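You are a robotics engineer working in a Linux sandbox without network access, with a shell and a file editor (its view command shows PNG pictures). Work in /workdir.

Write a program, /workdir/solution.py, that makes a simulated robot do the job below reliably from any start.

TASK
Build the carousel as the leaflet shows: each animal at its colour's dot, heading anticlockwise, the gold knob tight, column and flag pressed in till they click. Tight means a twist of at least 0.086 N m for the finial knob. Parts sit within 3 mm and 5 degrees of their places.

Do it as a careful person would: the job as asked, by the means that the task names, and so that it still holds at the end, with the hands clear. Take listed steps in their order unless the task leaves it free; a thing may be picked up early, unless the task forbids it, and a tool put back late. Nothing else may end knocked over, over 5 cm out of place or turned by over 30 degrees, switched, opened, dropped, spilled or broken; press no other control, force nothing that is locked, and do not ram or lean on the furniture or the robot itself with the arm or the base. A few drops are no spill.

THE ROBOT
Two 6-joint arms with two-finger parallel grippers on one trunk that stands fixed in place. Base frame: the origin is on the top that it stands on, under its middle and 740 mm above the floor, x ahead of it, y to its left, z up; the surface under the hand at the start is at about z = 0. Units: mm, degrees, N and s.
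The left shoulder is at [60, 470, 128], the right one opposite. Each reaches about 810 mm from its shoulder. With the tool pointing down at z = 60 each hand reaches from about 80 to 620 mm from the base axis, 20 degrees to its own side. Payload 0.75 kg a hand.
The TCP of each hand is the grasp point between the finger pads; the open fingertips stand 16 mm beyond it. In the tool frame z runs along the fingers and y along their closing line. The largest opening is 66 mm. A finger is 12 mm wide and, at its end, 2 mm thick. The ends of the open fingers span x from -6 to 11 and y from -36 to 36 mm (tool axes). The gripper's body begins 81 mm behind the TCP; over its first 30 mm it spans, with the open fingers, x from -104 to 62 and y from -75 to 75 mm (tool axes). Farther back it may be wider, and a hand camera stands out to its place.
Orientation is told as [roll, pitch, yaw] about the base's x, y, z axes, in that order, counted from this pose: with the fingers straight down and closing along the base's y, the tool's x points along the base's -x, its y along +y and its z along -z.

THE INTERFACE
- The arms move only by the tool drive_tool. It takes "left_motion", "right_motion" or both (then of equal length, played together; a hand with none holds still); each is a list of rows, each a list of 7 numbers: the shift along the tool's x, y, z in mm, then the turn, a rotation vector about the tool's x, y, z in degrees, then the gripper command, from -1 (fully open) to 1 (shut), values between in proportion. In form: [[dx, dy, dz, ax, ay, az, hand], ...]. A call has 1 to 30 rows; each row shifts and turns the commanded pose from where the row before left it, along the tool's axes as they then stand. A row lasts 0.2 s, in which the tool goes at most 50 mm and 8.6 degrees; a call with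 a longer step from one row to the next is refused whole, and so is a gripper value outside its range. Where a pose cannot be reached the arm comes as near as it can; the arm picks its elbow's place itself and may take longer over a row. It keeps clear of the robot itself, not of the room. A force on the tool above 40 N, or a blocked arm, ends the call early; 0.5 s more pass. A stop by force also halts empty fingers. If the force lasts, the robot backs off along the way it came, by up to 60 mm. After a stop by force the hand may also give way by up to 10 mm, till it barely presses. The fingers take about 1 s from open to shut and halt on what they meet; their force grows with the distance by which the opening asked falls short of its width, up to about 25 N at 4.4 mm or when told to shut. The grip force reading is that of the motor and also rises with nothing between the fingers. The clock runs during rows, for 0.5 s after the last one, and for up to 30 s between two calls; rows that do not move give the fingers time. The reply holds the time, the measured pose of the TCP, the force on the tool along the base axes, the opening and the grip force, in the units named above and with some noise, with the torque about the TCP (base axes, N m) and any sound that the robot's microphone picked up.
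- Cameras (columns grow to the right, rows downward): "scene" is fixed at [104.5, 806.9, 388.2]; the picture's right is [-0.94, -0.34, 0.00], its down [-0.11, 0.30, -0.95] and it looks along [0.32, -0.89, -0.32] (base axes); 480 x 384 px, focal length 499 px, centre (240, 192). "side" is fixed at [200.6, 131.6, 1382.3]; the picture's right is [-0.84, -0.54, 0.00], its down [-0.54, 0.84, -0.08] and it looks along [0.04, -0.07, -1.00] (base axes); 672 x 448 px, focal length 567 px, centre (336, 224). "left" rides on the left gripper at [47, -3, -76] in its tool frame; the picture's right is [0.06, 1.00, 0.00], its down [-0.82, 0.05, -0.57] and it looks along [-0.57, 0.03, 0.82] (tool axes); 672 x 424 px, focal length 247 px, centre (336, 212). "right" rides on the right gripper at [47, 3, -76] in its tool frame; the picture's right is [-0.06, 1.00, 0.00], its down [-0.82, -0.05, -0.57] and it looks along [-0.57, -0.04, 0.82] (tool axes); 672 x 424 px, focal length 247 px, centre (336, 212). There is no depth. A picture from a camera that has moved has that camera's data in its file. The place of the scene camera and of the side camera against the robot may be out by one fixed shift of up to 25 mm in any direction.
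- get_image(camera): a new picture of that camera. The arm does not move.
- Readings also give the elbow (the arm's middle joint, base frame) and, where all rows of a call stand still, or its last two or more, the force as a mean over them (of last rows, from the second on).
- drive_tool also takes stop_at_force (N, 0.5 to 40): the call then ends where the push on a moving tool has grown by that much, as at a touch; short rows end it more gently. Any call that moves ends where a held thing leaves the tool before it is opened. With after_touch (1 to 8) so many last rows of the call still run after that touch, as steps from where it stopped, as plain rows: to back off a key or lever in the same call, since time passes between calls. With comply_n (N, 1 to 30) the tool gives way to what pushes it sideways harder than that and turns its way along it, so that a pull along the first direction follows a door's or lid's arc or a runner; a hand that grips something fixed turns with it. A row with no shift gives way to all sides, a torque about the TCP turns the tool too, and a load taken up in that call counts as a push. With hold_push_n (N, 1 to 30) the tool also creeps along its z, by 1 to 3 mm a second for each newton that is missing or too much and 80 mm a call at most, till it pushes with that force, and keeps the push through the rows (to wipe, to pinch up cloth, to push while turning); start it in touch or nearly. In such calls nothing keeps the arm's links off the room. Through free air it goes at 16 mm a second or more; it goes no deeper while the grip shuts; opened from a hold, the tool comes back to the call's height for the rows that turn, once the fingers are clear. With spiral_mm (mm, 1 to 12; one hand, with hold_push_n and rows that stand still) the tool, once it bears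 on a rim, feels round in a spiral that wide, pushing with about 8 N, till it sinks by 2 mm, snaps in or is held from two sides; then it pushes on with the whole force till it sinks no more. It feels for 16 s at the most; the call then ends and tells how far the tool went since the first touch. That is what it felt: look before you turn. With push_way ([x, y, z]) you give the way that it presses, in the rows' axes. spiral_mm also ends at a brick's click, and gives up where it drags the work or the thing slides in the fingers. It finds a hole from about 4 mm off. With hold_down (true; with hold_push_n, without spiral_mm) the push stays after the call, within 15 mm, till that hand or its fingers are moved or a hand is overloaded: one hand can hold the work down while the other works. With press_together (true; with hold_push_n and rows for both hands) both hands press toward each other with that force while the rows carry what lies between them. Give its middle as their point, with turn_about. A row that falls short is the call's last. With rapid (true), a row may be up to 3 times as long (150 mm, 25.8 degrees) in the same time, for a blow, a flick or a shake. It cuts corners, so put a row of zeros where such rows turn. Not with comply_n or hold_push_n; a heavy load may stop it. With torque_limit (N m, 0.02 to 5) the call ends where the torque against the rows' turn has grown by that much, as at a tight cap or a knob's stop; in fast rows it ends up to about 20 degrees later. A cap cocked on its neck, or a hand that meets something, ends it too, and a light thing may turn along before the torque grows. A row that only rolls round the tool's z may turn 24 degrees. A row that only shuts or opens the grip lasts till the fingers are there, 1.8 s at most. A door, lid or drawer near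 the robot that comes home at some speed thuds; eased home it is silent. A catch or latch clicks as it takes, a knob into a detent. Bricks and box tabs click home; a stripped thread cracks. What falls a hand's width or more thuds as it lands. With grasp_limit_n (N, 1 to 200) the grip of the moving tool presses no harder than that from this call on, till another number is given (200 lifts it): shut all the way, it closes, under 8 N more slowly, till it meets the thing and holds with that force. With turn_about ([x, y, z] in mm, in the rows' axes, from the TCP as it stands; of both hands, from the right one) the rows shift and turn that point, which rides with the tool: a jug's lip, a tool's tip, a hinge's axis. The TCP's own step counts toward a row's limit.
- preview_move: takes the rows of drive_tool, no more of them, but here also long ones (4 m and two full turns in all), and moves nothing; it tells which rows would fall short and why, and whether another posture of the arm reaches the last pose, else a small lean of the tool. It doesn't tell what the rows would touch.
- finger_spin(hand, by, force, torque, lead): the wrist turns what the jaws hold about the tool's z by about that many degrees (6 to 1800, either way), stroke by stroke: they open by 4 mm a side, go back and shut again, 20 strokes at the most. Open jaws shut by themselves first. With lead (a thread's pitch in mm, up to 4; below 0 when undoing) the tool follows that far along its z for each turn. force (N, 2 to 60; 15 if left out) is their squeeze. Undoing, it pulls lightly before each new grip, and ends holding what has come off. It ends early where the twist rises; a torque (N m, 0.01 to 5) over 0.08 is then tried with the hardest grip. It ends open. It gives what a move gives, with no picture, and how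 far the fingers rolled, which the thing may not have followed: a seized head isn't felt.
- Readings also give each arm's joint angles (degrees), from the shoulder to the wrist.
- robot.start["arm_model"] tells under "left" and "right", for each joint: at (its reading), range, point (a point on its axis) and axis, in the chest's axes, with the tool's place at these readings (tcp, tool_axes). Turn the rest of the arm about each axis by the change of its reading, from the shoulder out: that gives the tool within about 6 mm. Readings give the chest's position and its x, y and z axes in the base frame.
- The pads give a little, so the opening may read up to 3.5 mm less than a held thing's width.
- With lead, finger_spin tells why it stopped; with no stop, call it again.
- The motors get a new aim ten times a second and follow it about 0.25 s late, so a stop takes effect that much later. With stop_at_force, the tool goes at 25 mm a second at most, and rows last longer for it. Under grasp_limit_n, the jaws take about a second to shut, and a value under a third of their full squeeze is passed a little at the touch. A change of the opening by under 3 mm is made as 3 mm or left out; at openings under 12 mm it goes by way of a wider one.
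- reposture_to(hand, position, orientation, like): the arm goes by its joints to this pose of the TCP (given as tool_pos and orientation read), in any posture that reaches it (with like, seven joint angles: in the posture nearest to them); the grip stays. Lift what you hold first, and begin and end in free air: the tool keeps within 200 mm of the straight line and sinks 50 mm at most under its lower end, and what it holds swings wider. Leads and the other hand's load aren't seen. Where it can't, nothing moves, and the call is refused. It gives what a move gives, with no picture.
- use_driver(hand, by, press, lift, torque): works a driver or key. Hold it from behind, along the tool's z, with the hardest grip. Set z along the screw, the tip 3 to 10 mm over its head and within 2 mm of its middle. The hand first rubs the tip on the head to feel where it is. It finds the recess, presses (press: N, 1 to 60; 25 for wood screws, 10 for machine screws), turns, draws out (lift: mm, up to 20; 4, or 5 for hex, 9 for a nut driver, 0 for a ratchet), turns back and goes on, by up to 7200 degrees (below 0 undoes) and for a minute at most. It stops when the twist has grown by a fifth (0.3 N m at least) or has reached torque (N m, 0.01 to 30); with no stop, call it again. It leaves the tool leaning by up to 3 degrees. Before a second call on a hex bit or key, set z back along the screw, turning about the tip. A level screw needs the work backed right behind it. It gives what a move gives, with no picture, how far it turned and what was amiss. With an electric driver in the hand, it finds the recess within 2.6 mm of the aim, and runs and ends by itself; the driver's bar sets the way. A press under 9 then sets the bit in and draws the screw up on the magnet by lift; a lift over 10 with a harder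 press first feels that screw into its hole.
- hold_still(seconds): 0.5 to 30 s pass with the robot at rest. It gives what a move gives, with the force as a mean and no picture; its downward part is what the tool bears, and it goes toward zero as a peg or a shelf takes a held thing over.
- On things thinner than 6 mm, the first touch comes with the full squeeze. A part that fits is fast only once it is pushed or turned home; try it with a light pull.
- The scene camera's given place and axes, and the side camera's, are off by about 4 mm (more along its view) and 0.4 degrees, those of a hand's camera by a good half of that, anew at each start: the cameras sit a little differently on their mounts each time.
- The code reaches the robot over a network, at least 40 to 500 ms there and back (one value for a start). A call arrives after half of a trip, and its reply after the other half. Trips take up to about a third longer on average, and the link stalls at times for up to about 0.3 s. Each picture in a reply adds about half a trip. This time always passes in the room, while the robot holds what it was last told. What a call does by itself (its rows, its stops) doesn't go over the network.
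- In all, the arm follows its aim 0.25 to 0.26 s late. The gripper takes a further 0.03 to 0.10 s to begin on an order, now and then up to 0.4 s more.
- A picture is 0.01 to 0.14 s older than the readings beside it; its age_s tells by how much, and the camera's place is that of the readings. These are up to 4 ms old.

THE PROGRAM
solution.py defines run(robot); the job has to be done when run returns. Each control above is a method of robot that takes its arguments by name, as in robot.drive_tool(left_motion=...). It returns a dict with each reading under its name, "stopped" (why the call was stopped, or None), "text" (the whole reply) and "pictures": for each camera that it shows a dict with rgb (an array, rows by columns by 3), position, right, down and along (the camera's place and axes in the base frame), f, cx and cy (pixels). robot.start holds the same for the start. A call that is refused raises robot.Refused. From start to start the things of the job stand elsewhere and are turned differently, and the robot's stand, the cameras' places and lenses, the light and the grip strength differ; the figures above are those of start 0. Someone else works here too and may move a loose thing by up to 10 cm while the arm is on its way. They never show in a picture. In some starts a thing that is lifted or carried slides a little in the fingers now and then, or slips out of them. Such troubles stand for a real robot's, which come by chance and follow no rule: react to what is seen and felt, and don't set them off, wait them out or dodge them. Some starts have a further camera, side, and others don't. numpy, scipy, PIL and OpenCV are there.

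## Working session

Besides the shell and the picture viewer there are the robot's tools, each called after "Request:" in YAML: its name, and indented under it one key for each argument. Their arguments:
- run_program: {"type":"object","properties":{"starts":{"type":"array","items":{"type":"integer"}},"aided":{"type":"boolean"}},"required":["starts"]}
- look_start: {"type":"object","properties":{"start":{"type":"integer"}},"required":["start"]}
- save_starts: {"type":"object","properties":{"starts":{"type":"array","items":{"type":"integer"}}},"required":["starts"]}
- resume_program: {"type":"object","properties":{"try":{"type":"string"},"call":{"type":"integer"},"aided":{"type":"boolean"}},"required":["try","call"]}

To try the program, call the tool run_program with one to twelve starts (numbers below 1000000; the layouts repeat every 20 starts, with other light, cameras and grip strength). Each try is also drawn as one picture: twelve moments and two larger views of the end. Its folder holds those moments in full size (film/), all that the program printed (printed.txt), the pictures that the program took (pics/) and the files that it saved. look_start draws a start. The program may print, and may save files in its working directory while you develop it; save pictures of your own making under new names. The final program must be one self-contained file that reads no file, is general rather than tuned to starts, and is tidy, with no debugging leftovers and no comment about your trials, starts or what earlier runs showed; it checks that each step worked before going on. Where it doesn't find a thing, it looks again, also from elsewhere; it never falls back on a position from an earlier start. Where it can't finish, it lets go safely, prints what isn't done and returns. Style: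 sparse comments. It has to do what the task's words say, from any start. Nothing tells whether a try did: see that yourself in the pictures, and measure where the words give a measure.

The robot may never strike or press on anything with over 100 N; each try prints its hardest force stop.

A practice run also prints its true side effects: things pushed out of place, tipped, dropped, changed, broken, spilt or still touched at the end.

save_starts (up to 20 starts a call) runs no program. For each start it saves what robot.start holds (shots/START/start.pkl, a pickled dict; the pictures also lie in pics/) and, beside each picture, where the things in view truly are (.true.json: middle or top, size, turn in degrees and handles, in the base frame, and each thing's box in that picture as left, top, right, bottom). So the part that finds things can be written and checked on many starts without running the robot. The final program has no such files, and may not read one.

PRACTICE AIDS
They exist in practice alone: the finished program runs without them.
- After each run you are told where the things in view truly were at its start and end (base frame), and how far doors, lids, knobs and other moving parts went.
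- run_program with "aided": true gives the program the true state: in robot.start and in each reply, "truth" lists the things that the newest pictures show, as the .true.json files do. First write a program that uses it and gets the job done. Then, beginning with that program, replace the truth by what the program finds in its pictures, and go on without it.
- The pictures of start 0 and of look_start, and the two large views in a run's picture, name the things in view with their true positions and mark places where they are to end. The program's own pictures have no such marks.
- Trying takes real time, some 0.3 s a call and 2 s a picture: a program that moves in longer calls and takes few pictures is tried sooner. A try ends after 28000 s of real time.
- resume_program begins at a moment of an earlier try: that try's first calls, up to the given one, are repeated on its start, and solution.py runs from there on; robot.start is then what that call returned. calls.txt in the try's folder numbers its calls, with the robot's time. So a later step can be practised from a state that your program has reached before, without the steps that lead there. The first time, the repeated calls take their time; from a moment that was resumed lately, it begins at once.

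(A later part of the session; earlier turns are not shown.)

```bash
cd /workdir; ls dev; ls runs | tail -30; wc -l dev/*.py
```

```text
brief.sh
build.py
cl.py
cy.py
d1.py
d2.py
d3.py
devlog.py
ed.py
ev.py
explore_base.py
fitdbg.py
g1.py
g2.py
g3.py
g4.py
geom.py
ins.py
k1.py
k2.py
k3.py
k4.py
k5.py
k6.py
k7.py
k8.py
k9.py
kin.py
kin1.py
kin2.py
kit.py
kit_v1.py
kn.py
mock.py
mont.py
motion.py
motion_v1.py
off.py
ov.py
p1.py
pg.py
pl1.py
pl2.py
pl3.py
plan.py
refine.py
rend.py
sc.py
sight.py
sight_v1.py
task.py
tr2.py
tru.py
v2
v3
v4
v5
vis0.py
world.py
world_v1.py
x1.py
x10.py
x11.py
x2.py
x3.py
x4.py
x5.py
x6.py
x7.py
x8.py
x9.py
xm.py
z1.py
z2.py
z3.py
zoom.py
018_start106
018_start108
018_start111
018_start112
018_start113
018_start117
019_start106
019_start111
019_start112
019_start117
019_start120
019_start121
019_start124
019_start127
019_start135
019_start136
019_start138
019_start139
020_start112
020_start120
020_start124
020_start127
020_start138
020_start142
020_start143
020_start145
020_start148
020_start149
020_start150
020_start153
     6 dev/build.py
     8 dev/cl.py
    15 dev/cy.py
    11 dev/d1.py
    14 dev/d2.py
    22 dev/d3.py
    92 dev/devlog.py
     4 dev/ed.py
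    19 dev/ev.py
    55 dev/explore_base.py
    15 dev/fitdbg.py
    11 dev/g1.py
     8 dev/g2.py
     7 dev/g3.py
    12 dev/g4.py
   253 dev/geom.py
    16 dev/ins.py
    13 dev/k1.py
     7 dev/k2.py
    18 dev/k3.py
    13 dev/k4.py
    12 dev/k5.py
    14 dev/k6.py
     9 dev/k7.py
     7 dev/k8.py
    18 dev/k9.py
    45 dev/kin.py
    41 dev/kin1.py
    14 dev/kin2.py
   186 dev/kit.py
   124 dev/kit_v1.py
    17 dev/kn.py
   129 dev/mock.py
    13 dev/mont.py
   387 dev/motion.py
   316 dev/motion_v1.py
    68 dev/off.py
    17 dev/ov.py
    41 dev/p1.py
    12 dev/pg.py
    14 dev/pl1.py
    60 dev/pl2.py
    36 dev/pl3.py
   114 dev/plan.py
    64 dev/refine.py
    13 dev/rend.py
    33 dev/sc.py
   206 dev/sight.py
    92 dev/sight_v1.py
   751 dev/task.py
    18 dev/tr2.py
    20 dev/tru.py
    73 dev/vis0.py
   365 dev/world.py
   348 dev/world_v1.py
    51 dev/x1.py
    55 dev/x10.py
    25 dev/x11.py
    57 dev/x2.py
    27 dev/x3.py
     9 dev/x4.py
    18 dev/x5.py
    26 dev/x6.py
    21 dev/x7.py
    85 dev/x8.py
    14 dev/x9.py
    10 dev/xm.py
    11 dev/z1.py
    29 dev/z2.py
    13 dev/z3.py
    12 dev/zoom.py
  4759 total
```

```bash
cd /workdir; cat dev/task.py
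```

```text
from plan import *


# ---------------------------------------------------------------- finding the parts

SWEEP = ((10, 55, 0, 0), (45, 55, 0, 0), (-25, 60, -60, -50), (25, 70, -80, 40), (-5, 45, 20, -90), (55, 50, -30, 60))


def lose(part):
    part.put(part.T, LYING)
    part.found, part.missed, part.built, part.squared, part.views = False, True, False, False, 0


def doubt(rig, part):
    """Where a part that can't leave the carousel isn't in its place, the carousel itself has to be found anew."""
    if part.captive:
        rig.plinth.found = False
    else:
        lose(part)


def sweep(rig, hand, parts, centre, fallen=False):
    """Looks at a region from one side after another till each of these parts has shown twice."""
    park(rig.other(hand))
    decoys = []
    for turn, down, x, y in SWEEP:
        unsure = [part for part in parts if not part.found or part.views < 2]
        if not unsure:
            break
        target, focus = centre + [x, y * hand.side, 0], unsure[0] if fallen and unsure[0].found else None
        if focus:
            target = focus.middle
        elif all(part.found for part in unsure):
            target = np.mean([part.T[:3, 3] for part in unsure], 0)
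        if not overlook(hand, target, turn, down, 220 if focus else 300, 20):
            continue
        view = rig.view(hand)
        see(rig, view, rig.plinth)
        for part in [part for part in rig.parts if part.found and not part.built]:
            seen = see(rig, view, part)
            part.views += bool(seen)
            if part in unsure and (seen is False or seen is None and part is focus):
                decoys += [part.middle] * (part is focus)
                lose(part)
        for part in parts:
            if not part.found:
                seek(rig, view, part, centre, fallen, decoys)


def seek(rig, view, part, centre, fallen, decoys):
    rests = [part.kind.standing()] + [part.kind.lying()] * (fallen and bool(part.kind.falls))
    regions = [(way, centre * [1, 1, 0] + 2 * UP, 180) for way in rests]
    if fallen and part.T[2, 3] > 12:
        regions += [(rests[0], part.T[:3, 3], 20)]
    if fallen and norm(rig.plinth.T[:2, 3] - centre[:2]) < 240:
        regions += [(way, rig.plinth.T[:3, 3] + DECK * UP, 75) for way in rests]
    if spot(rig, view, part, regions, FALLEN if fallen else MOVED, decoys=decoys):
        away = np.r_[unit((part.middle - view.node.T[:3, 3]) * [1, 1, fallen]), 0, 0, 0]
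        rig.belief.loosen(part, np.outer(away, away) * 7 ** 2)
        part.play, part.views = LYING if fallen else STANDING, 1


def find_carousel(rig):
    """Goes by the plinth, or by the canopy once that hides it."""
    plinth, flat = rig.plinth, spread([40, 40, 0.3], [0.1, 0.1, 20])
    mark = rig.canopy if rig.canopy.built else plinth
    known, above_table = plinth.T, UP * mark.T[2, 3]
    for y, hand in itertools.product((0, 120, -120), [hand for hand in rig.hands if not hand.held]):
        centre = known[:3, 3] + [0, y, 0] + above_table
        park(rig.other(hand))
        if not overlook(hand, centre, 0, 65 - 20 * (mark is not plinth), 320):
            continue
        view = rig.view(hand)
        if spot(rig, view, mark, [(mark.kind.standing(), centre, 170)], flat, 0.55):
            if mark is plinth:
                rig.votes = np.zeros(4)
                orient(rig, view, plinth)
            else:
                T, seat = mark.T, min(mark.seats, key=lambda seat: abs(yaw_of(inv(mark.T) @ known @ seat)))
                plinth.put(T @ inv(seat), STANDING)
                mark.put(T, SEATED, plinth)
            plinth.play = spread([2.5, 2.5, 0.05], [0.03, 0.03, 2])
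            return
    raise Trouble('the plinth is not in sight')


def calibrate(rig, hand):
    """Views of the plinth from all round tell the arm's errors."""
    park(rig.other(hand))
    for turn, down, far in ((0, 65, 290), (45, 50, 280), (-40, 50, 280), (10, 35, 300), (-15, 80, 270)):
        if overlook(hand, rig.plinth.middle, turn, down, far):
            view = rig.view(hand)
            if see(rig, view, rig.plinth):
                orient(rig, view, rig.plinth)
            else:
                find_carousel(rig)


def survey(rig):
    find_carousel(rig)
    for hand in rig.hands:
        calibrate(rig, hand)
        sweep(rig, hand, [part for part in rig.parts if part.side == hand.side], np.array([300, 270 * hand.side, 0]))
    for hand, y in itertools.product(rig.hands, (130, 380, 270)):
        missing = [part for part in rig.parts if part.views < 2]
        if missing:
            sweep(rig, hand, missing, np.array([280, y * hand.side, 0]))
    if not all(part.found for part in rig.parts):
        raise Trouble('not all parts are in sight')
    clouds = np.vstack([apply(part.T, part.kind.cloud) for part in rig.parts])
    rig.stock, rig.back = clouds[:, :2], max(400, clouds[:, 0].max(), rig.plinth.T[0, 3] + 90) + 15
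    rig.floor = TRAY_FLOOR


def recover(rig, part):
    """Finds a part that isn't where it was, and checks on its neighbours."""
    last = part.middle * [1, 1, 0]
    near = [part] + [p for p in rig.parts if p is not part and not p.built and norm(p.middle[:2] - last[:2]) < 200]
    for p in near:
        p.views = min(p.views, 1)
    places = sorted(itertools.product((150, 340), (-420, -210, 0, 210, 420), [0]), key=lambda p: norm(p - last))
    for centre in [last, last] + places:
        centre = np.clip(centre, [150, -450, 0], [400, 450, 0])
        hand = min(rig.hands, key=lambda hand: norm(hand.chain.shoulder - centre))
        sweep(rig, hand, near, centre, True)
        near = [part]
        if part.found and part.views > 1:
            return
    raise Trouble(f'the {part.name} is not in sight')


# ---------------------------------------------------------------- taking and leaving

def take(rig, hand, part, grip):
    planned, far, wide = part.T, standoff(part.kind, grip), grip.width + TAKING

    def grasp():
        return (part.T if part.kind.period else turned_like(part.T, planned)) @ grip.T

    reach(hand, behind(grasp(), far), wide)
    for back in (far, 20):
        hand.line(behind(grasp(), back), step=8)
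        if see(rig, rig.view(hand), part) is False:
            lose(part)
        if not part.found or apart(grasp(), planned @ grip.T, 25, 25) > 1:
            hand.line(behind(hand.T, far + 15 - back))
            raise Trouble(f'the {part.name} is not where it was')
    T = grasp()
    for _ in range(3):
        hand.settle(behind(T, 12), within=0.8, tries=3)
        hand.line(T, step=5)
        hand.settle(T, within=0.8, height=0.8, tries=2)
        say('   miss', hand.miss(T))
        if norm(hand.miss(T)) < 2.2:
            break
    hand.shut()
    say('   opening', hand.opening)
    if not max(2, grip.width - 5) < hand.opening < grip.width + 3:
        hand.open(wide)
        hand.line(behind(hand.T, far), free=False)
        lose(part)
        raise Trouble(f'the {part.name} is not between the fingers')
    part.pieces, part.squared, part.balks = part.kind.pieces, False, 0
    part.put(hand.T @ inv(grip.T), GRIPPED, hand.frame, UP * 8)
    hand.held, hand.grip = part, grip
    hand.slack.forget(0.3)


def fetch(rig, hand, part, grip):
    take(rig, hand, part, grip)
    hand.line(above(hand.T, LIFT), step=6)
    see(rig, rig.view(hand), part)


def lower(hand, part, goal, height, mouth, step=1.2, point=0.0):
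    """Lowers a part in straight steps, steering a point of its axis, to a height over the goal; False if blocked."""
    out = unit((goal[:3, 3] - hand.chain.shoulder) * [1, 1, 0])
    across, calm, pushed, pauses, last = np.cross(UP, out), 2.0, 0.0, 5, None
    while True:
        z, miss = part.T[2, 3], apply(goal, UP * point) - apply(part.T, UP * point)
        over, sideways, down = z - goal[2, 3] - mouth, miss @ across, step
        say('   . %5.1f r%5.1f t%5.1f F %.1f' % (over, miss @ out, sideways, hand.force[2]))
        if over + mouth < height + 0.4:
            return True
        if over > 1.5:
            calm = np.clip(hand.force[2], calm, 6)
        if hand.force[2] > calm + 3 or pushed > (16 if over > 1.5 else 8):
            return False
        if 0.5 < over < 3 and norm(miss[:2]) > 0.8 and pauses:
            down, pauses = 0.3, pauses - 1
        steer = (out * np.clip(0.3 * miss @ out, -0.45, 0.45)
                 + across * np.clip(0.6 * sideways + 0.5 * (sideways - (last or sideways)), -1.2, 1.2))
        if not hand.drive([pose(steer - UP * down) @ hand.command]):
            return False
        sunk, last = z - part.T[2, 3], sideways
        pushed = 0 if sunk > 0.6 * step else pushed + down - sunk


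def release(hand, part):
    hand.bear()
    hand.held = None
    part.put(part.T, LYING)
    hand.open(hand.grip.width + LEAVING)
    hand.slack.forget(0.3)
    hand.line(behind(hand.T, standoff(part.kind, hand.grip)), step=6, free=False)


def set_down(rig, hand, part, goal):
    reach(hand, above(goal, 25) @ inv(part.local))
    rig.belief.loosen(part, 0.3 * part.play)
    watch(rig, part, [hand])
    goal = goal if part.kind.period else turned_like(goal, part.T)
    hand.line(above(goal, 9) @ inv(part.local), step=4)
    lower(hand, part, goal, -5, 2, step=1.5)
    release(hand, part)
    part.put(pose([*(part.T - goal)[:2, 3], 0]) @ goal, LYING if tilt_of(goal) > 45 else STANDING)
    part.views = 2
    if see(rig, rig.view(hand), part) is False:
        lose(part)


# ---------------------------------------------------------------- mounting

LIGHT, FIRM = 6, 34
THREAD = 6.0


def vantage(rig, hand, part, goal):
    """Takes the other hand to where its camera tells most about the held part's foot over its goal."""
    other, kind, rng, space = rig.other(hand), part.kind, rig.rng, Space(rig.other(hand))
    seated, foot = goal @ inv(part.local), part.T[:3, 3]
    skin = box_points(hand_boxes(hand.opening + LEAVING), 25)
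    stations = [seated, behind(seated, standoff(kind, hand.grip))]
    space.add_partner([apply(T, skin) for T in stations] + [apply(part.T, kind.cloud)])
    known = np.linalg.inv(rig.belief.doubt(part, rig.plinth) + spread(0.3, 0.3))
    target, options = foot - UP * 0.3 * (foot[2] - DECK), []
    for way in rng.uniform([-80, 12, 110, -15, -130], [80, 55, 250, 20, 130], (2500, 5)):
        T = aim(other, target, bearing(other, target) + way[0], *way[1:])
        if other.room(T) > 4 and space.gap(T, WIDEST) > 14:
            view, blur = Prospect(rig.lens[other.name], T @ other.camera.local), 0
            for thing, least in ((part, spread(30, 30)), (part.landmarks[-1], spread(3, 1))):
                others = rig.screens(thing, other) + [(other.boxes(WIDEST), T)]
                blur = blur + np.linalg.inv(foresee(view, thing, others, foot) + np.linalg.inv(least))
            left = np.diag(np.linalg.inv(known + np.linalg.inv(blur))) @ [1, 1, 0.3, 400, 400, 200]
            options.append((left * (1 + abs(way[4]) / 600), T))
            options[-1] += (way,)  # dbg
            if len(options) == 70:
                break
    for option in sorted(options, key=lambda option: option[0])[:6]:
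        if other.travel(option[1], WIDEST, 12):
            say('   vantage', len(options), np.round(option[2]), '%.2f' % np.sqrt(option[0]))
            return True
    return False


def watch(rig, part, hands):
    """Brings the estimates up to date; tells whether the carousel showed, and for each hand whether the part did."""
    views = [rig.view(hand) for hand in hands]

    def shows(thing, carriers=()):
        return [see(rig, view, thing, carriers, views) for view in views]

    base = any(shows(rig.plinth))
    marks = [any(shows(mark, [] if base else [rig.plinth])) for mark in part.landmarks[1:] if mark.built]
    seen = shows(part)
    if hands[-1].held is part and not any(seen):
        seen[-1] = see_slid(rig, views[-1], part)
    return base or any(marks), seen


def confirm(rig, part, hands):
    steady, seen = watch(rig, part, hands)
    if not steady:
        rig.plinth.found = False
        raise Trouble('the carousel is not where it was')
    return seen


def aimed(rig, part, seat):
    """The seat in the base frame; where any turn will do, with the part's present one."""
    goal = rig.plinth.T @ seat
    return turned_like(goal, part.T) if part.spins else goal


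def misfit(rig, part, seat):
    """How far the part's foot is beside and over its seat, and by how many degrees it is askew."""
    d = between(aimed(rig, part, seat), part.T)
    say('   misfit', d[:3], np.degrees(d[3:]))
    return norm(d[:2]), d[2], np.degrees(norm(d[3:]))


def square_up(rig, hand, column):
    """Holds the column aslant before the other hand's camera, to find how its peg is turned."""
    other, marks = rig.other(hand), []
    park(other)
    foot, space = np.array([290, 50 * hand.side, 190]), Space(hand)
    slant = rz(bearing(other, foot)) @ rot([0, np.radians(45), 0])
    poses = [pose(foot, slant @ rz(spin)) @ inv(column.local) for spin in range(0, 360, 15)]
    poses = [T for T in poses if hand.room(T) > 5 and space.gap(T, hand.opening) > 12]
    if not poses or not hand.travel(min(poses, key=lambda T: norm(hand.joints_for(T) - hand.q))):
        raise Trouble('no way to show the column')
    see(rig, rig.view(hand), column)
    for turn in (-25, 25, 0, -40, 40):
        if len(marks) < 3 and overlook(other, apply(column.T, UP * PEG), turn, 10, 140):
            view = rig.view(other)
            if see(rig, view, column):
                nominal = turned_like(column.T, hand.T @ inv(hand.grip.T))
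                marks.append(peg_marks(view, nominal))
                view.log['nominal'] = nominal  # dbg
                say('   peg', turn, PEG_TURNS[marks[-1].argmax()], '%.2f %.2f' % (marks[-1].max(), marks[-1].min()))
    if not marks or np.max(marks) < 0.4:
        raise Trouble('the peg of the column does not show')
    column.local = inv(hand.T) @ turned_like(column.T, nominal @ pose(R=rz(PEG_TURNS[np.sum(marks, 0).argmax()])))
    column.squared = True


def align(rig, hand, part, seat, hands):
    """Brings the part upright over the mouth of its seat, coming from above."""
    depth, rise, shown = part.kind.depth, part.kind.rise, False
    for shares in ((0.6, 0.35), (0.8, 0.4), (0.8, 0.4)):
        for share in shares:
            hand.line(above(aimed(rig, part, seat), depth + share * rise) @ inv(part.local), step=4)
            seen = confirm(rig, part, hands)
            shown |= any(seen) and seen[0] is not False
            beside, _, askew = misfit(rig, part, seat)
            if askew > 15 or beside > 20:
                raise Trouble(f'the {part.name} is not held as it seemed')
        if askew < 1.3 and beside < 3:
            break
    if not shown:
        raise Trouble(f'the {part.name} does not show over its place')
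    if askew > 2.5:
        raise Trouble(f'the {part.name} cannot be held upright')
    if Space(hand, [part], alone=True).gap(aimed(rig, part, seat) @ inv(part.local), hand.opening) < 0:
        raise Trouble(f'the hand has no room to put the {part.name} in')
< truncated lines 336-381 >
...* free)
        command = command + np.linalg.solve(J, steer) - 2.5 * J[2] / JOINT_STIFFNESS
        if not hand.drive([chain.tool(command)]):
            break
    say('   P %5.1f' % (part.T[2, 3] - goal[2, 3]), hand.force)


def mount(rig, hand, part, goal):
    kind, seat = part.kind, inv(rig.plinth.T) @ goal
    if kind is COLUMN and not part.squared:
        return square_up(rig, hand, part)
    reach(hand, above(goal, kind.depth + kind.rise) @ inv(part.local))
    rig.belief.loosen(part, 0.3 * part.play)
    watch(rig, part, [hand])
    hands = [rig.other(hand), hand] if vantage(rig, hand, part, rig.plinth.T @ seat) else [hand]
    clicks = rig.clicks
    try:
        goal = enter(rig, hand, part, seat, hands)
        steps = 2.2, inv(part.local)[2, 3] - 8
        if not lower(hand, part, goal, 0.5, kind.depth, *steps):
            work_in(hand, part, goal, 5.0 if part.clicks else 2.5, *steps)
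        checkpoint(rig, 'in ' + part.name)
        if rig.clicks == clicks:
            press(rig, hand, part, goal, FIRM if part.clicks else LIGHT)
        part.fast |= part.clicks and rig.clicks > clicks
        if not (part.clicks and part.fast):
            check_depth(rig, hand, part, seat, hands)
    except Trouble:
        if hand.held:
            part.squared, part.balks = False, part.balks + 1
            withdraw(rig, hand, part, seat)
        raise
    release(hand, part)
    count_in(rig, part, seat)
    if not (any(watch(rig, part, hands)[1]) and is_seated(rig, part, seat) or part.clicks and part.fast):
        lose(part)
        raise Trouble(f'the {part.name} does not sit in its place')
    if kind is CANOPY:
        part.fast = is_true(part)


def check_depth(rig, hand, part, seat, hands):
    hand.bear()
    rig.belief.loosen(part, part.play)
    rig.belief.loosen(rig.plinth, 0.2 * rig.plinth.play)
    watch(rig, part, hands)
    beside, over, askew = misfit(rig, part, seat)
    if beside > 5 or over > 3.5 or askew > 8:
        raise Trouble(f'the {part.name} does not go home')


def count_in(rig, part, seat):
    play = SEATED * (0.1 if part.clicks and part.fast else 1) + spread(0, [0, 0, 2.5 * (part.kind is CANOPY)])
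    part.put(aimed(rig, part, seat), play, rig.plinth)
    part.built, part.seat = True, seat


def is_seated(rig, part, seat):
    beside, over, askew = misfit(rig, part, seat)
    if part.kind is KNOB:
        over -= np.clip(over, -THREAD, 0)
    return np.hypot(beside, over) < 2.8 and askew < (7.5 if part.kind is CANOPY else 4.5)


def skew_of(canopy):
    """The canopy has play to turn in, and the poles lean as it does."""
    say('   canopy turned %.1f' % ((yaw_of(inv(canopy.seat) @ canopy.local) + 45) % 90 - 45))
    return (yaw_of(inv(canopy.seat) @ canopy.local) + 45) % 90 - 45


def is_true(canopy):
    return abs(skew_of(canopy)) < 2.4


def press_home(rig, part):
    """Takes a part that is in its seat but hasn't clicked, and presses it again."""
    _, hand, grip, _ = Planner(rig, part).moves([part.T], [(0, part.T)], True)[0]
    if not hand:
        raise Trouble(f'neither hand can press the {part.name}')
    clicks, goal = rig.clicks, part.T
    take(rig, hand, part, grip)
    try:
        press(rig, hand, part, turned_like(goal, part.T), FIRM)
    finally:
        part.fast = rig.clicks > clicks
        release(hand, part)
        count_in(rig, part, part.seat)
    if not part.fast:
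        raise Trouble(f'the {part.name} does not click')


# ---------------------------------------------------------------- screwing

PITCH, STROKE, TIGHT = 2.0, 270.0, 0.16
NECK, BASE, HUB = 17.0, 7.0, 33.0


class Spinner:
    """A hand that stands as upright as it can over a round part, to grip it with the fingertips that far up."""
    PAD = 13.0

    def __init__(self, rig, part, tips, roll):
        self.rig, self.part, self.tips, self.roll = rig, part, tips, roll
        self.clear = tips + 10
        hands = sorted(rig.hands, key=lambda hand: norm(hand.chain.shoulder - part.middle))
        for self.lean, self.hand in itertools.product(range(16), hands):
            if self.hand.room(self.perch(tips)) > 16 - self.lean / 3 and self.hand.room(self.perch(self.clear)) > 4:
                break
        else:
            raise Trouble(f'neither hand can stand over the {part.name}')
        say('stance', part.name, self.hand.name, self.lean)
        reach(self.hand, behind(self.perch(tips, 10), 35), 46)
        self.look()
        self.hand.line(self.perch(self.clear), step=6)

    def perch(self, tips, lean=0):
        point = apply(self.part.T, UP * (tips + 16 - self.PAD))
        T = leaning(point, bearing(self.hand, point), self.lean + lean)
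        return behind(T, self.PAD) @ pose(R=rz(self.roll))

    def look(self):
        return any(confirm(self.rig, self.rig.knob, [self.hand]))

    def grip(self, force):
        """Shuts the fingers on the part, and tells how wide it is there."""
        hand = self.hand
        hand.roll(self.roll - np.degrees(hand.q[5]), 8)
        self.look()
        for _ in range(3):
            hand.line(self.perch(self.tips + 7), step=4)
            lower(hand, hand, self.perch(self.tips), 0.5, 0, point=self.PAD)
            hand.bear()
            if abs(hand.miss(self.perch(self.tips))[2]) < 3.5:
                break
        hand.shut(force)
        say('   opening', hand.opening, 'z %.1f' % (hand.T[2, 3] - self.perch(self.tips)[2, 3]))
        return hand.opening

    def let_go(self):
        self.hand.bear()
        self.hand.open(46)
        self.hand.line(self.perch(self.clear) @ pose(R=rz(np.degrees(self.hand.q[5]) - self.roll)), step=4)
        self.rig.belief.loosen(self.rig.plinth, 0.3 * self.rig.plinth.play)


def true_up(rig, canopy):
    spinner = Spinner(rig, canopy, HUB, 0.0)
    try:
        if abs(spinner.grip(16) - 32.5) > 3.5:
            raise Trouble('the canopy is not between the fingers')
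        spinner.hand.roll(1.5 * skew_of(canopy), 1.5, rest=2, torque_limit=0.2)
    finally:
        rig.knob.fast = False
        spinner.let_go()
    rig.belief.loosen(canopy, canopy.play)
    spinner.look()
    truth(rig, 'canopy'); truth(rig, 'plinth')  # dbg
    canopy.fast = is_true(canopy)
    if not canopy.fast:
        raise Trouble('the canopy is still turned')


def twist_up(hand):
    """Turns on slowly with the hardest grip, and tells the twist that the knob bears.

    The readings are noisy and have the wrist's friction in them, so tight is set well above what the task asks.
    """
    twists = []
    for _ in range(7):
        hand.roll(1.5, 1.5, rest=2, grasp_limit_n=200)
        twists.append(hand.twist)
        say('   nudge %.1f twist %.2f' % (np.degrees(hand.q[5]), hand.twist), hand.force, hand.opening)
        if len(twists) > 3 and not 0.08 < np.mean(twists[-4:]) < TIGHT:
            break
    return np.mean(twists[-4:])


def stroke(hand):
    """Turns the gripped knob as far as the wrist, the grip or the thread goes, and tells the twist at the end."""
    hand.bear(3)
    for _ in range(16):
        left = STROKE / 2 - np.degrees(hand.q[5])
        if left < 3 or hand.opening < 17:
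            break
        free = hand.roll(min(left, 30), 5, PITCH, torque_limit=0.1, grasp_limit_n=16)
        say('   roll', free, '%.0f twist %.2f z %.1f' % (np.degrees(hand.q[5]), hand.twist, hand.T[2, 3]), hand.force, hand.opening)
        if not free or hand.twist > 0.11:
            twist = twist_up(hand)
            if twist > 0.08:
                return twist
    return 0.0


def tighten(rig, knob):
    """Runs the knob down by its neck, well clear of the canopy, and takes it by its base where that grip slips."""
    spinner, jams, misses = Spinner(rig, knob, NECK, -STROKE / 2), 0, 0
    for _ in range(12):
        try:
            gripped = 17 < spinner.grip(16) < 33
            twist = stroke(spinner.hand) if gripped else 0.0
            turned = np.degrees(spinner.hand.q[5]) + STROKE / 2
        finally:
            spinner.let_go()
        over = misfit(rig, knob, knob.seat)[1] - PITCH * turned / 360
        knob.put(above(aimed(rig, knob, knob.seat), np.clip(over, -THREAD, 0)), SEATED, rig.plinth)
        if spinner.look() and turned > 90:
            knob.captive = rig.canopy.captive = True
        truth(rig, 'knob'); truth(rig, 'plinth'); truth(rig, 'canopy')  # dbg
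        down = misfit(rig, knob, knob.seat)[1] < 2.5 - THREAD
        jams, misses = jams + (twist >= TIGHT), (misses + 1) * (not gripped)
        knob.fast = twist >= TIGHT and (down or jams > 2)
        if knob.fast:
            return
        if misses > 2:
            doubt(rig, knob)
            raise Trouble('the knob is not between the fingers')
        spinner.tips = BASE if misses or down and (twist or over < -THREAD - 1) else NECK
    raise Trouble('the knob does not get tight')


# ---------------------------------------------------------------- the job

class Part(Thing):
    """It goes to any turn of its seat that looks the same; bite is the depth that tells that it has entered."""

    def __init__(self, rig, name, kind, side, seat, landmarks=(), period=None, clicks=False, bite=4.5):
        super().__init__(rig.belief, name, kind)
        self.period = kind.period if period is None else period
        self.side, self.clicks, self.bite, self.fast = side, clicks, bite, not clicks and kind is not KNOB
        self.seats = [seat @ pose(R=rz(yaw)) for yaw in range(0, 360, self.period or 15)]
        self.landmarks, self.views = [rig.plinth, *landmarks], 0
        self.seat, self.squared, self.captive, self.balks = None, False, False, 0
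        rig.things.append(self)
        rig.parts.append(self)

    @property
    def spins(self):
        """Its turn doesn't matter, or isn't known."""
        return not self.period or self.kind is COLUMN and not self.squared

    @property
    def done(self):
        return self.built and self.fast


def lay_out(rig):
    """The parts in the leaflet's order."""
    rig.plinth = Thing(rig.belief, 'plinth', PLINTH)
    rig.plinth.local, rig.plinth.built = pose([290, 20, 0]), True
    rig.things.append(rig.plinth)
    shoulder = DECK - PEG + SHOULDER
    column = Part(rig, 'column', COLUMN, -1, pose(UP * (DECK - PEG)), period=90, clicks=True)
    for k, (name, kind) in enumerate(ANIMALS.items()):
        Part(rig, name, kind, 1, pose([*polar(55, 90 * k), DECK - kind.depth], rz(90 * k + 90)))
    for k in range(4):
        Part(rig, 'pole', POLE, 1, pose([*polar(75, 90 * k + 45), DECK - POLE.depth]))
    canopy = rig.canopy = Part(rig, 'canopy', CANOPY, -1, pose(UP * shoulder), [column])
    knob = rig.knob = Part(rig, 'knob', KNOB, -1, pose(UP * (shoulder + HUB_TOP + THREAD)), [column, canopy], bite=4.0)
    Part(rig, 'flag', FLAG, -1, pose(UP * (shoulder + HUB_TOP + KNOB_TOP - FLAG.depth)), [canopy, knob],
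         period=0, clicks=True, bite=3.5)


def in_order(rig):
    """Within a step of the leaflet, the place farthest from the left arm comes first."""
    def near(part):
        return -norm((rig.plinth.T @ part.seats[0])[:3, 3] - rig.left.chain.shoulder)

    parts = rig.parts
    return parts[:1] + sorted(parts[1:5], key=near) + sorted(parts[5:9], key=near) + parts[9:]


def advance(rig, part):
    """Does the next thing that the part needs."""
    if not rig.plinth.found:
        return find_carousel(rig)
    if not part.found:
        return recover(rig, part)
    if part.built:
        return {CANOPY: true_up, KNOB: tighten}.get(part.kind, press_home)(rig, part)
    held = any(hand.held is part for hand in rig.hands)
    if not held and part.seat is not None and is_seated(rig, part, part.seat):
        return count_in(rig, part, part.seat)
    seats = [rig.plinth.T @ seat for seat in part.seats]
    if part.spins:
        seats = [seats[0] @ pose(R=rz(yaw)) for yaw in range(0, 360, 15)]
    regrip = held and part.balks > 2
    part.balks *= not regrip
    hand, grip, goal, final = Planner(rig, part).next_move(None if held else part.T, seats, regrip)
    say('plan', part.name, hand.name, 'held' if held else 'fetch', final, goal[:3, 3], 'lean %.0f' % (180 - tilt_of(goal @ grip.T)), 't=%.0f' % rig.time)
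    if not held:
        fetch(rig, hand, part, grip)
    elif final:
        mount(rig, hand, part, goal)
    else:
        set_down(rig, hand, part, goal)


def attempt(step, *arguments):
    """Tells whether a step went through."""
    try:
        step(*arguments)
    except (Trouble, np.linalg.LinAlgError) as trouble:
        say('TROUBLE', trouble)
        return False
    return True


def build(rig, parts):
    """Goes through the parts in turn; False where one can't be got into its place."""
    for part in parts:
        troubles = 0
        for _ in range(70):
            if part.done or troubles > 17:
                break
            troubles += not attempt(advance, rig, part)
        if not part.built:
            return False
        checkpoint(rig, 'done ' + part.name)
    return True


def inspect(rig, parts):
    """Looks at the carousel from four sides; a part that isn't in its seat counts as lost."""
    shown = {part: [] for part in parts if part.built}
    for hand in rig.hands:
        park(rig.other(hand))
        for turn in (-30, 30):
            if overlook(hand, rig.plinth.T[:3, 3] + 90 * UP, turn, 30, 250):
                view = rig.view(hand)
                if not see(rig, view, rig.plinth):
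                    find_carousel(rig)
                    continue
                for part, record in shown.items():
                    record.append(see(rig, view, part))
    for part, record in shown.items():
        say('inspect', part.name, record)
        if not is_seated(rig, part, part.seat) if any(record) else record.count(False) > 2:
            doubt(rig, part)
        if part.kind is CANOPY and part.built:
            part.fast = is_true(part)


def put_aside(rig, hand):
    part = hand.held
    planner = Planner(rig, part)
    goal = planner.moves([None], [(0, rest) for rest in planner.rests(True)], False)[0][3]
    if goal is None or not attempt(set_down, rig, hand, part, goal) and hand.held:
        lower(hand, part, above(part.T, -part.T[2, 3] - 10), 0, 0, step=3)
        release(hand, part)


def assemble(rig):
    if not any(attempt(survey, rig) for _ in range(3)):
        return
    checkpoint(rig, 'survey')
    parts = in_order(rig)
    if build(rig, parts[:9]):
        attempt(inspect, rig, parts[1:9])
        if build(rig, parts[1:11]):
            attempt(inspect, rig, parts[9:11])
            build(rig, parts[9:])


def finish_up(rig):
    for hand in rig.hands:
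        if hand.held:
            attempt(put_aside, rig, hand)
    for hand in rig.hands:
        any(attempt(park, hand) for _ in range(3))
    undone = [part.name + (' (in place, but not fast)' if part.built else '') for part in rig.parts if not part.done]
    print('not done: ' + ', '.join(undone) if undone else 'the carousel is built')
```

```bash
cd /workdir; sed -n 333,385p dev/task.py; cat dev/plan.py
```

```text
        raise Trouble(f'the {part.name} cannot be held upright')
    if Space(hand, [part], alone=True).gap(aimed(rig, part, seat) @ inv(part.local), hand.opening) < 0:
        raise Trouble(f'the hand has no room to put the {part.name} in')


def work_in(hand, part, goal, height, *steps):
    """Lowers a part, and wriggles it wherever it stalls."""
    for size in (1.0, 1.4, 1.8):
        if lower(hand, part, goal, height, part.kind.depth, *steps):
            return True
        say('   wriggle', size)
        hand.wriggle(size)
    return lower(hand, part, goal, height, part.kind.depth, *steps)


def enter(rig, hand, part, seat, hands):
    """Tries the mouth lightly, at the likeliest pose and then round it, till the foot goes in."""
    kind = part.kind
    for side, way in zip((0, 1, -1), rig.rng.uniform(0, 360) + np.array([0, 0, 30])):
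        probe = pose(R=rz(2.5 * side)) if kind is COLUMN else pose([*polar(0.6 * side, way), 0])
        align(rig, hand, part, seat @ probe, hands)
        goal = aimed(rig, part, seat @ probe)
        checkpoint(rig, 'hover ' + part.name)
        truth(rig, part.name); truth(rig, 'plinth')  # dbg
        if work_in(hand, part, goal, kind.depth - part.bite):
            return goal
        say('   BLOCKED')
        withdraw(rig, hand, part, seat)
    raise Trouble(f'the {part.name} does not go in')


def withdraw(rig, hand, part, seat):
    rise = (rig.plinth.T @ seat)[2, 3] + part.kind.depth + part.kind.rise - part.T[2, 3]
    hand.line(above(hand.T, max(rise, 0)), step=4, free=False)
    rig.belief.loosen(part, 0.3 * part.play)
    rig.belief.loosen(rig.plinth, 0.1 * rig.plinth.play)


def press(rig, hand, part, goal, force):
    """Pushes straight down, making up for the joints' give, till that force is read or a click is heard."""
    chain, clicks, lowest, point = hand.chain, rig.clicks, goal[2, 3] - 8, inv(part.local)[2, 3] - 8
    J = hand.jacobian(apply(hand.tool.read @ part.local, UP * point))
    command, free = chain.joints(hand.command), np.array([0.4, 0.4, 0, 0.006, 0.006, 0.006])
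    for _ in range(int(force / 2) + 4):
        if rig.clicks > clicks or hand.force[2] > force or norm(hand.force) > 36 or part.T[2, 3] < lowest:
            break
        drift = between(part.T @ pose(UP * point), goal @ pose(UP * point)) * [1, 1, 0, 1, 1, 1]
        say('   p %5.1f' % (part.T[2, 3] - goal[2, 3]), drift[:2], np.degrees(drift[3:]), hand.force)
        steer = np.clip(0.6 * (drift - np.clip(drift, -free, free)), -3 * free, 3 * free)
        command = command + np.linalg.solve(J, steer) - 2.5 * J[2] / JOINT_STIFFNESS
        if not hand.drive([chain.tool(command)]):
            break
    say('   P %5.1f' % (part.T[2, 3] - goal[2, 3]), hand.force)
from sight import *


# ---------------------------------------------------------------- planning

LIFT = 35.0
TAKING, LEAVING = 18.0, 8.0
NO_MOVE = np.inf, None, None, None


def standoff(kind, grip):
    """How far the tool has to stay back from a grip for the part to be clear of the fingers."""
    X = apply(inv(grip.T), kind.cloud)
    return max(35.0, 26 - X[abs(X[:, 0]) < 25, 2].min())


@functools.cache
def clear_grips(kind, upright):
    """The grips that the fingers come to without brushing the part."""
    def clear(grip):
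        X, boxes = apply(inv(grip.T), kind.cloud), hand_boxes(grip.width + LEAVING)
        return min(box_distance(boxes, X + UP * back) for back in range(0, 60, 6)) > 1.5

    return [grip for grip in (kind.upright_grips if upright else kind.side_grips) if clear(grip)]


class Planner:
    """Chooses the hand and the grip that take a part from one pose to another."""

    def __init__(self, rig, part):
        self.rig, self.part, self.kind, self.known = rig, part, part.kind, {}
        self.spaces = {hand: Space(hand, [part], alone=True) for hand in rig.hands}

    def remembered(self, key, T, reckon):
        key = (*key, *np.rint(T[:3] * [50, 50, 50, 1]).ravel())
            self.known[key] = reckon()

    def posture(self, hand, T, rise):
        def reckon():
            q = hand.chain.joints(T)
            room = min(hand.room(T), hand.room(above(T, rise))) if hand.chain.room(q) > -8 else -1
            return max(0, 25 - room) / 15 + abs(q[3]) + abs(q[5]) / 2 if room > 0 else np.inf

        return self.remembered((hand.name, rise), T, reckon)

    def crowding(self, hand, grip, T, rise, spare):
        def reckon():
            back = standoff(self.kind, grip)
            stations = [(behind(T, back * share), grip.width + spare) for share in (0, 0.3, 0.6, 1)]
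            gap = min(self.spaces[hand].gap(*station) for station in stations + [(above(T, rise), grip.width)])
            return max(0, 12 - gap) ** 2 / 25 if gap > 1 and hand.room(behind(T, back)) > 0 else np.inf

        return self.remembered((hand.name, rise, spare, grip.width), T, reckon)

    def leaving(self, hand, grip, goals, final):
        """The cheapest (cost, pose) of such goals, for a part that is held so."""
        rise, best = self.kind.depth + self.kind.rise if final else LIFT, (np.inf, None)
        bounds = [(cost + self.posture(hand, goal @ grip.T, rise), goal) for cost, goal in goals]
        for bound, goal in sorted(bounds, key=lambda option: option[0]):
            if bound >= best[0]:
                break
            cost = bound + self.crowding(hand, grip, goal @ grip.T, rise, LEAVING)
            best = (cost, goal) if cost < best[0] else best
        return best

    def moves(self, starts, goals, final):
        """The cheapest (cost, hand, grip, goal) from each start; None stands for the part as it is held."""
        kind, part, found = self.kind, self.part, []
        leaving = functools.cache(lambda hand, grip: self.leaving(hand, grip, goals, final))
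        for start in starts:
            if start is None:
                options = [(0, hand, Grip(inv(part.local), hand.grip.width, 0, hand.grip.final))
                           for hand in self.rig.hands if hand.held is part]
            else:
                ways = clear_grips(kind, bool(tilt_of(start) < 45))
                options = [(grip.cost + self.posture(hand, start @ grip.T, LIFT), hand, grip)
                           for hand in self.rig.hands for grip in ways if grip.final or not final]
            best = NO_MOVE
            for bound, hand, grip in sorted(options, key=lambda option: option[0]):
                if bound < best[0] and (grip.final or not final):
                    cost = bound + (0 if start is None else self.crowding(hand, grip, start @ grip.T, LIFT, TAKING))
                    more, goal = leaving(hand, grip) if cost < best[0] else (np.inf, None)
                    best = (cost + more, hand, grip, goal) if cost + more < best[0] else best
            found.append(best)
        return found

    def rests(self, lying):
        """Poses in which the part could be left on bare places of the table."""
        kind, rig = self.kind, self.rig
        shapes = [pose(R=rz(yaw)) for yaw in range(0, 360, 30) if kind.stands] + (kind.lying()[::2] if lying else [])
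        spots = np.array([(x, y, 0) for x in range(130, int(rig.back) - 25, 15) for y in range(-300, 301, 15)], float)
        room = np.minimum(cKDTree(rig.stock).query(spots[:, :2])[0] - 70,
                          cKDTree(self.spaces[rig.left].points[:, :2]).query(spots[:, :2])[0])
        chosen = []
        for k in np.argsort(-room):
            if len(chosen) < 5 and all(norm(spots[k] - spots[c]) > 45 for c in chosen):
                chosen.append(k)
        return [pose(spots[k]) @ T for T in shapes for k in chosen
                if room[k] > np.linalg.norm(apply(T, kind.hull)[:, :2], axis=1).max() + 5]

    def next_move(self, start, seats, regrip=False):
        """(hand, grip, goal, whether that is a seat), by way of as few rests on the table as will do."""
        goals, final = [(0, seat) for seat in seats], True
        rests = self.rests(start is None or tilt_of(start) > 45)
        for _ in range(4):
            _, hand, grip, goal = self.moves([start], goals, final)[0]
            if hand and not (final and regrip):
                return hand, grip, goal, final
            costs = [move[0] for move in self.moves(rests, goals, final)]
            goals, final = [(cost, rest) for cost, rest in zip(costs, rests) if cost < np.inf], False
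            rests = [rest for cost, rest in zip(costs, rests) if cost == np.inf]
        raise Trouble(f'neither hand can bring the {self.part.name} to its place')
```

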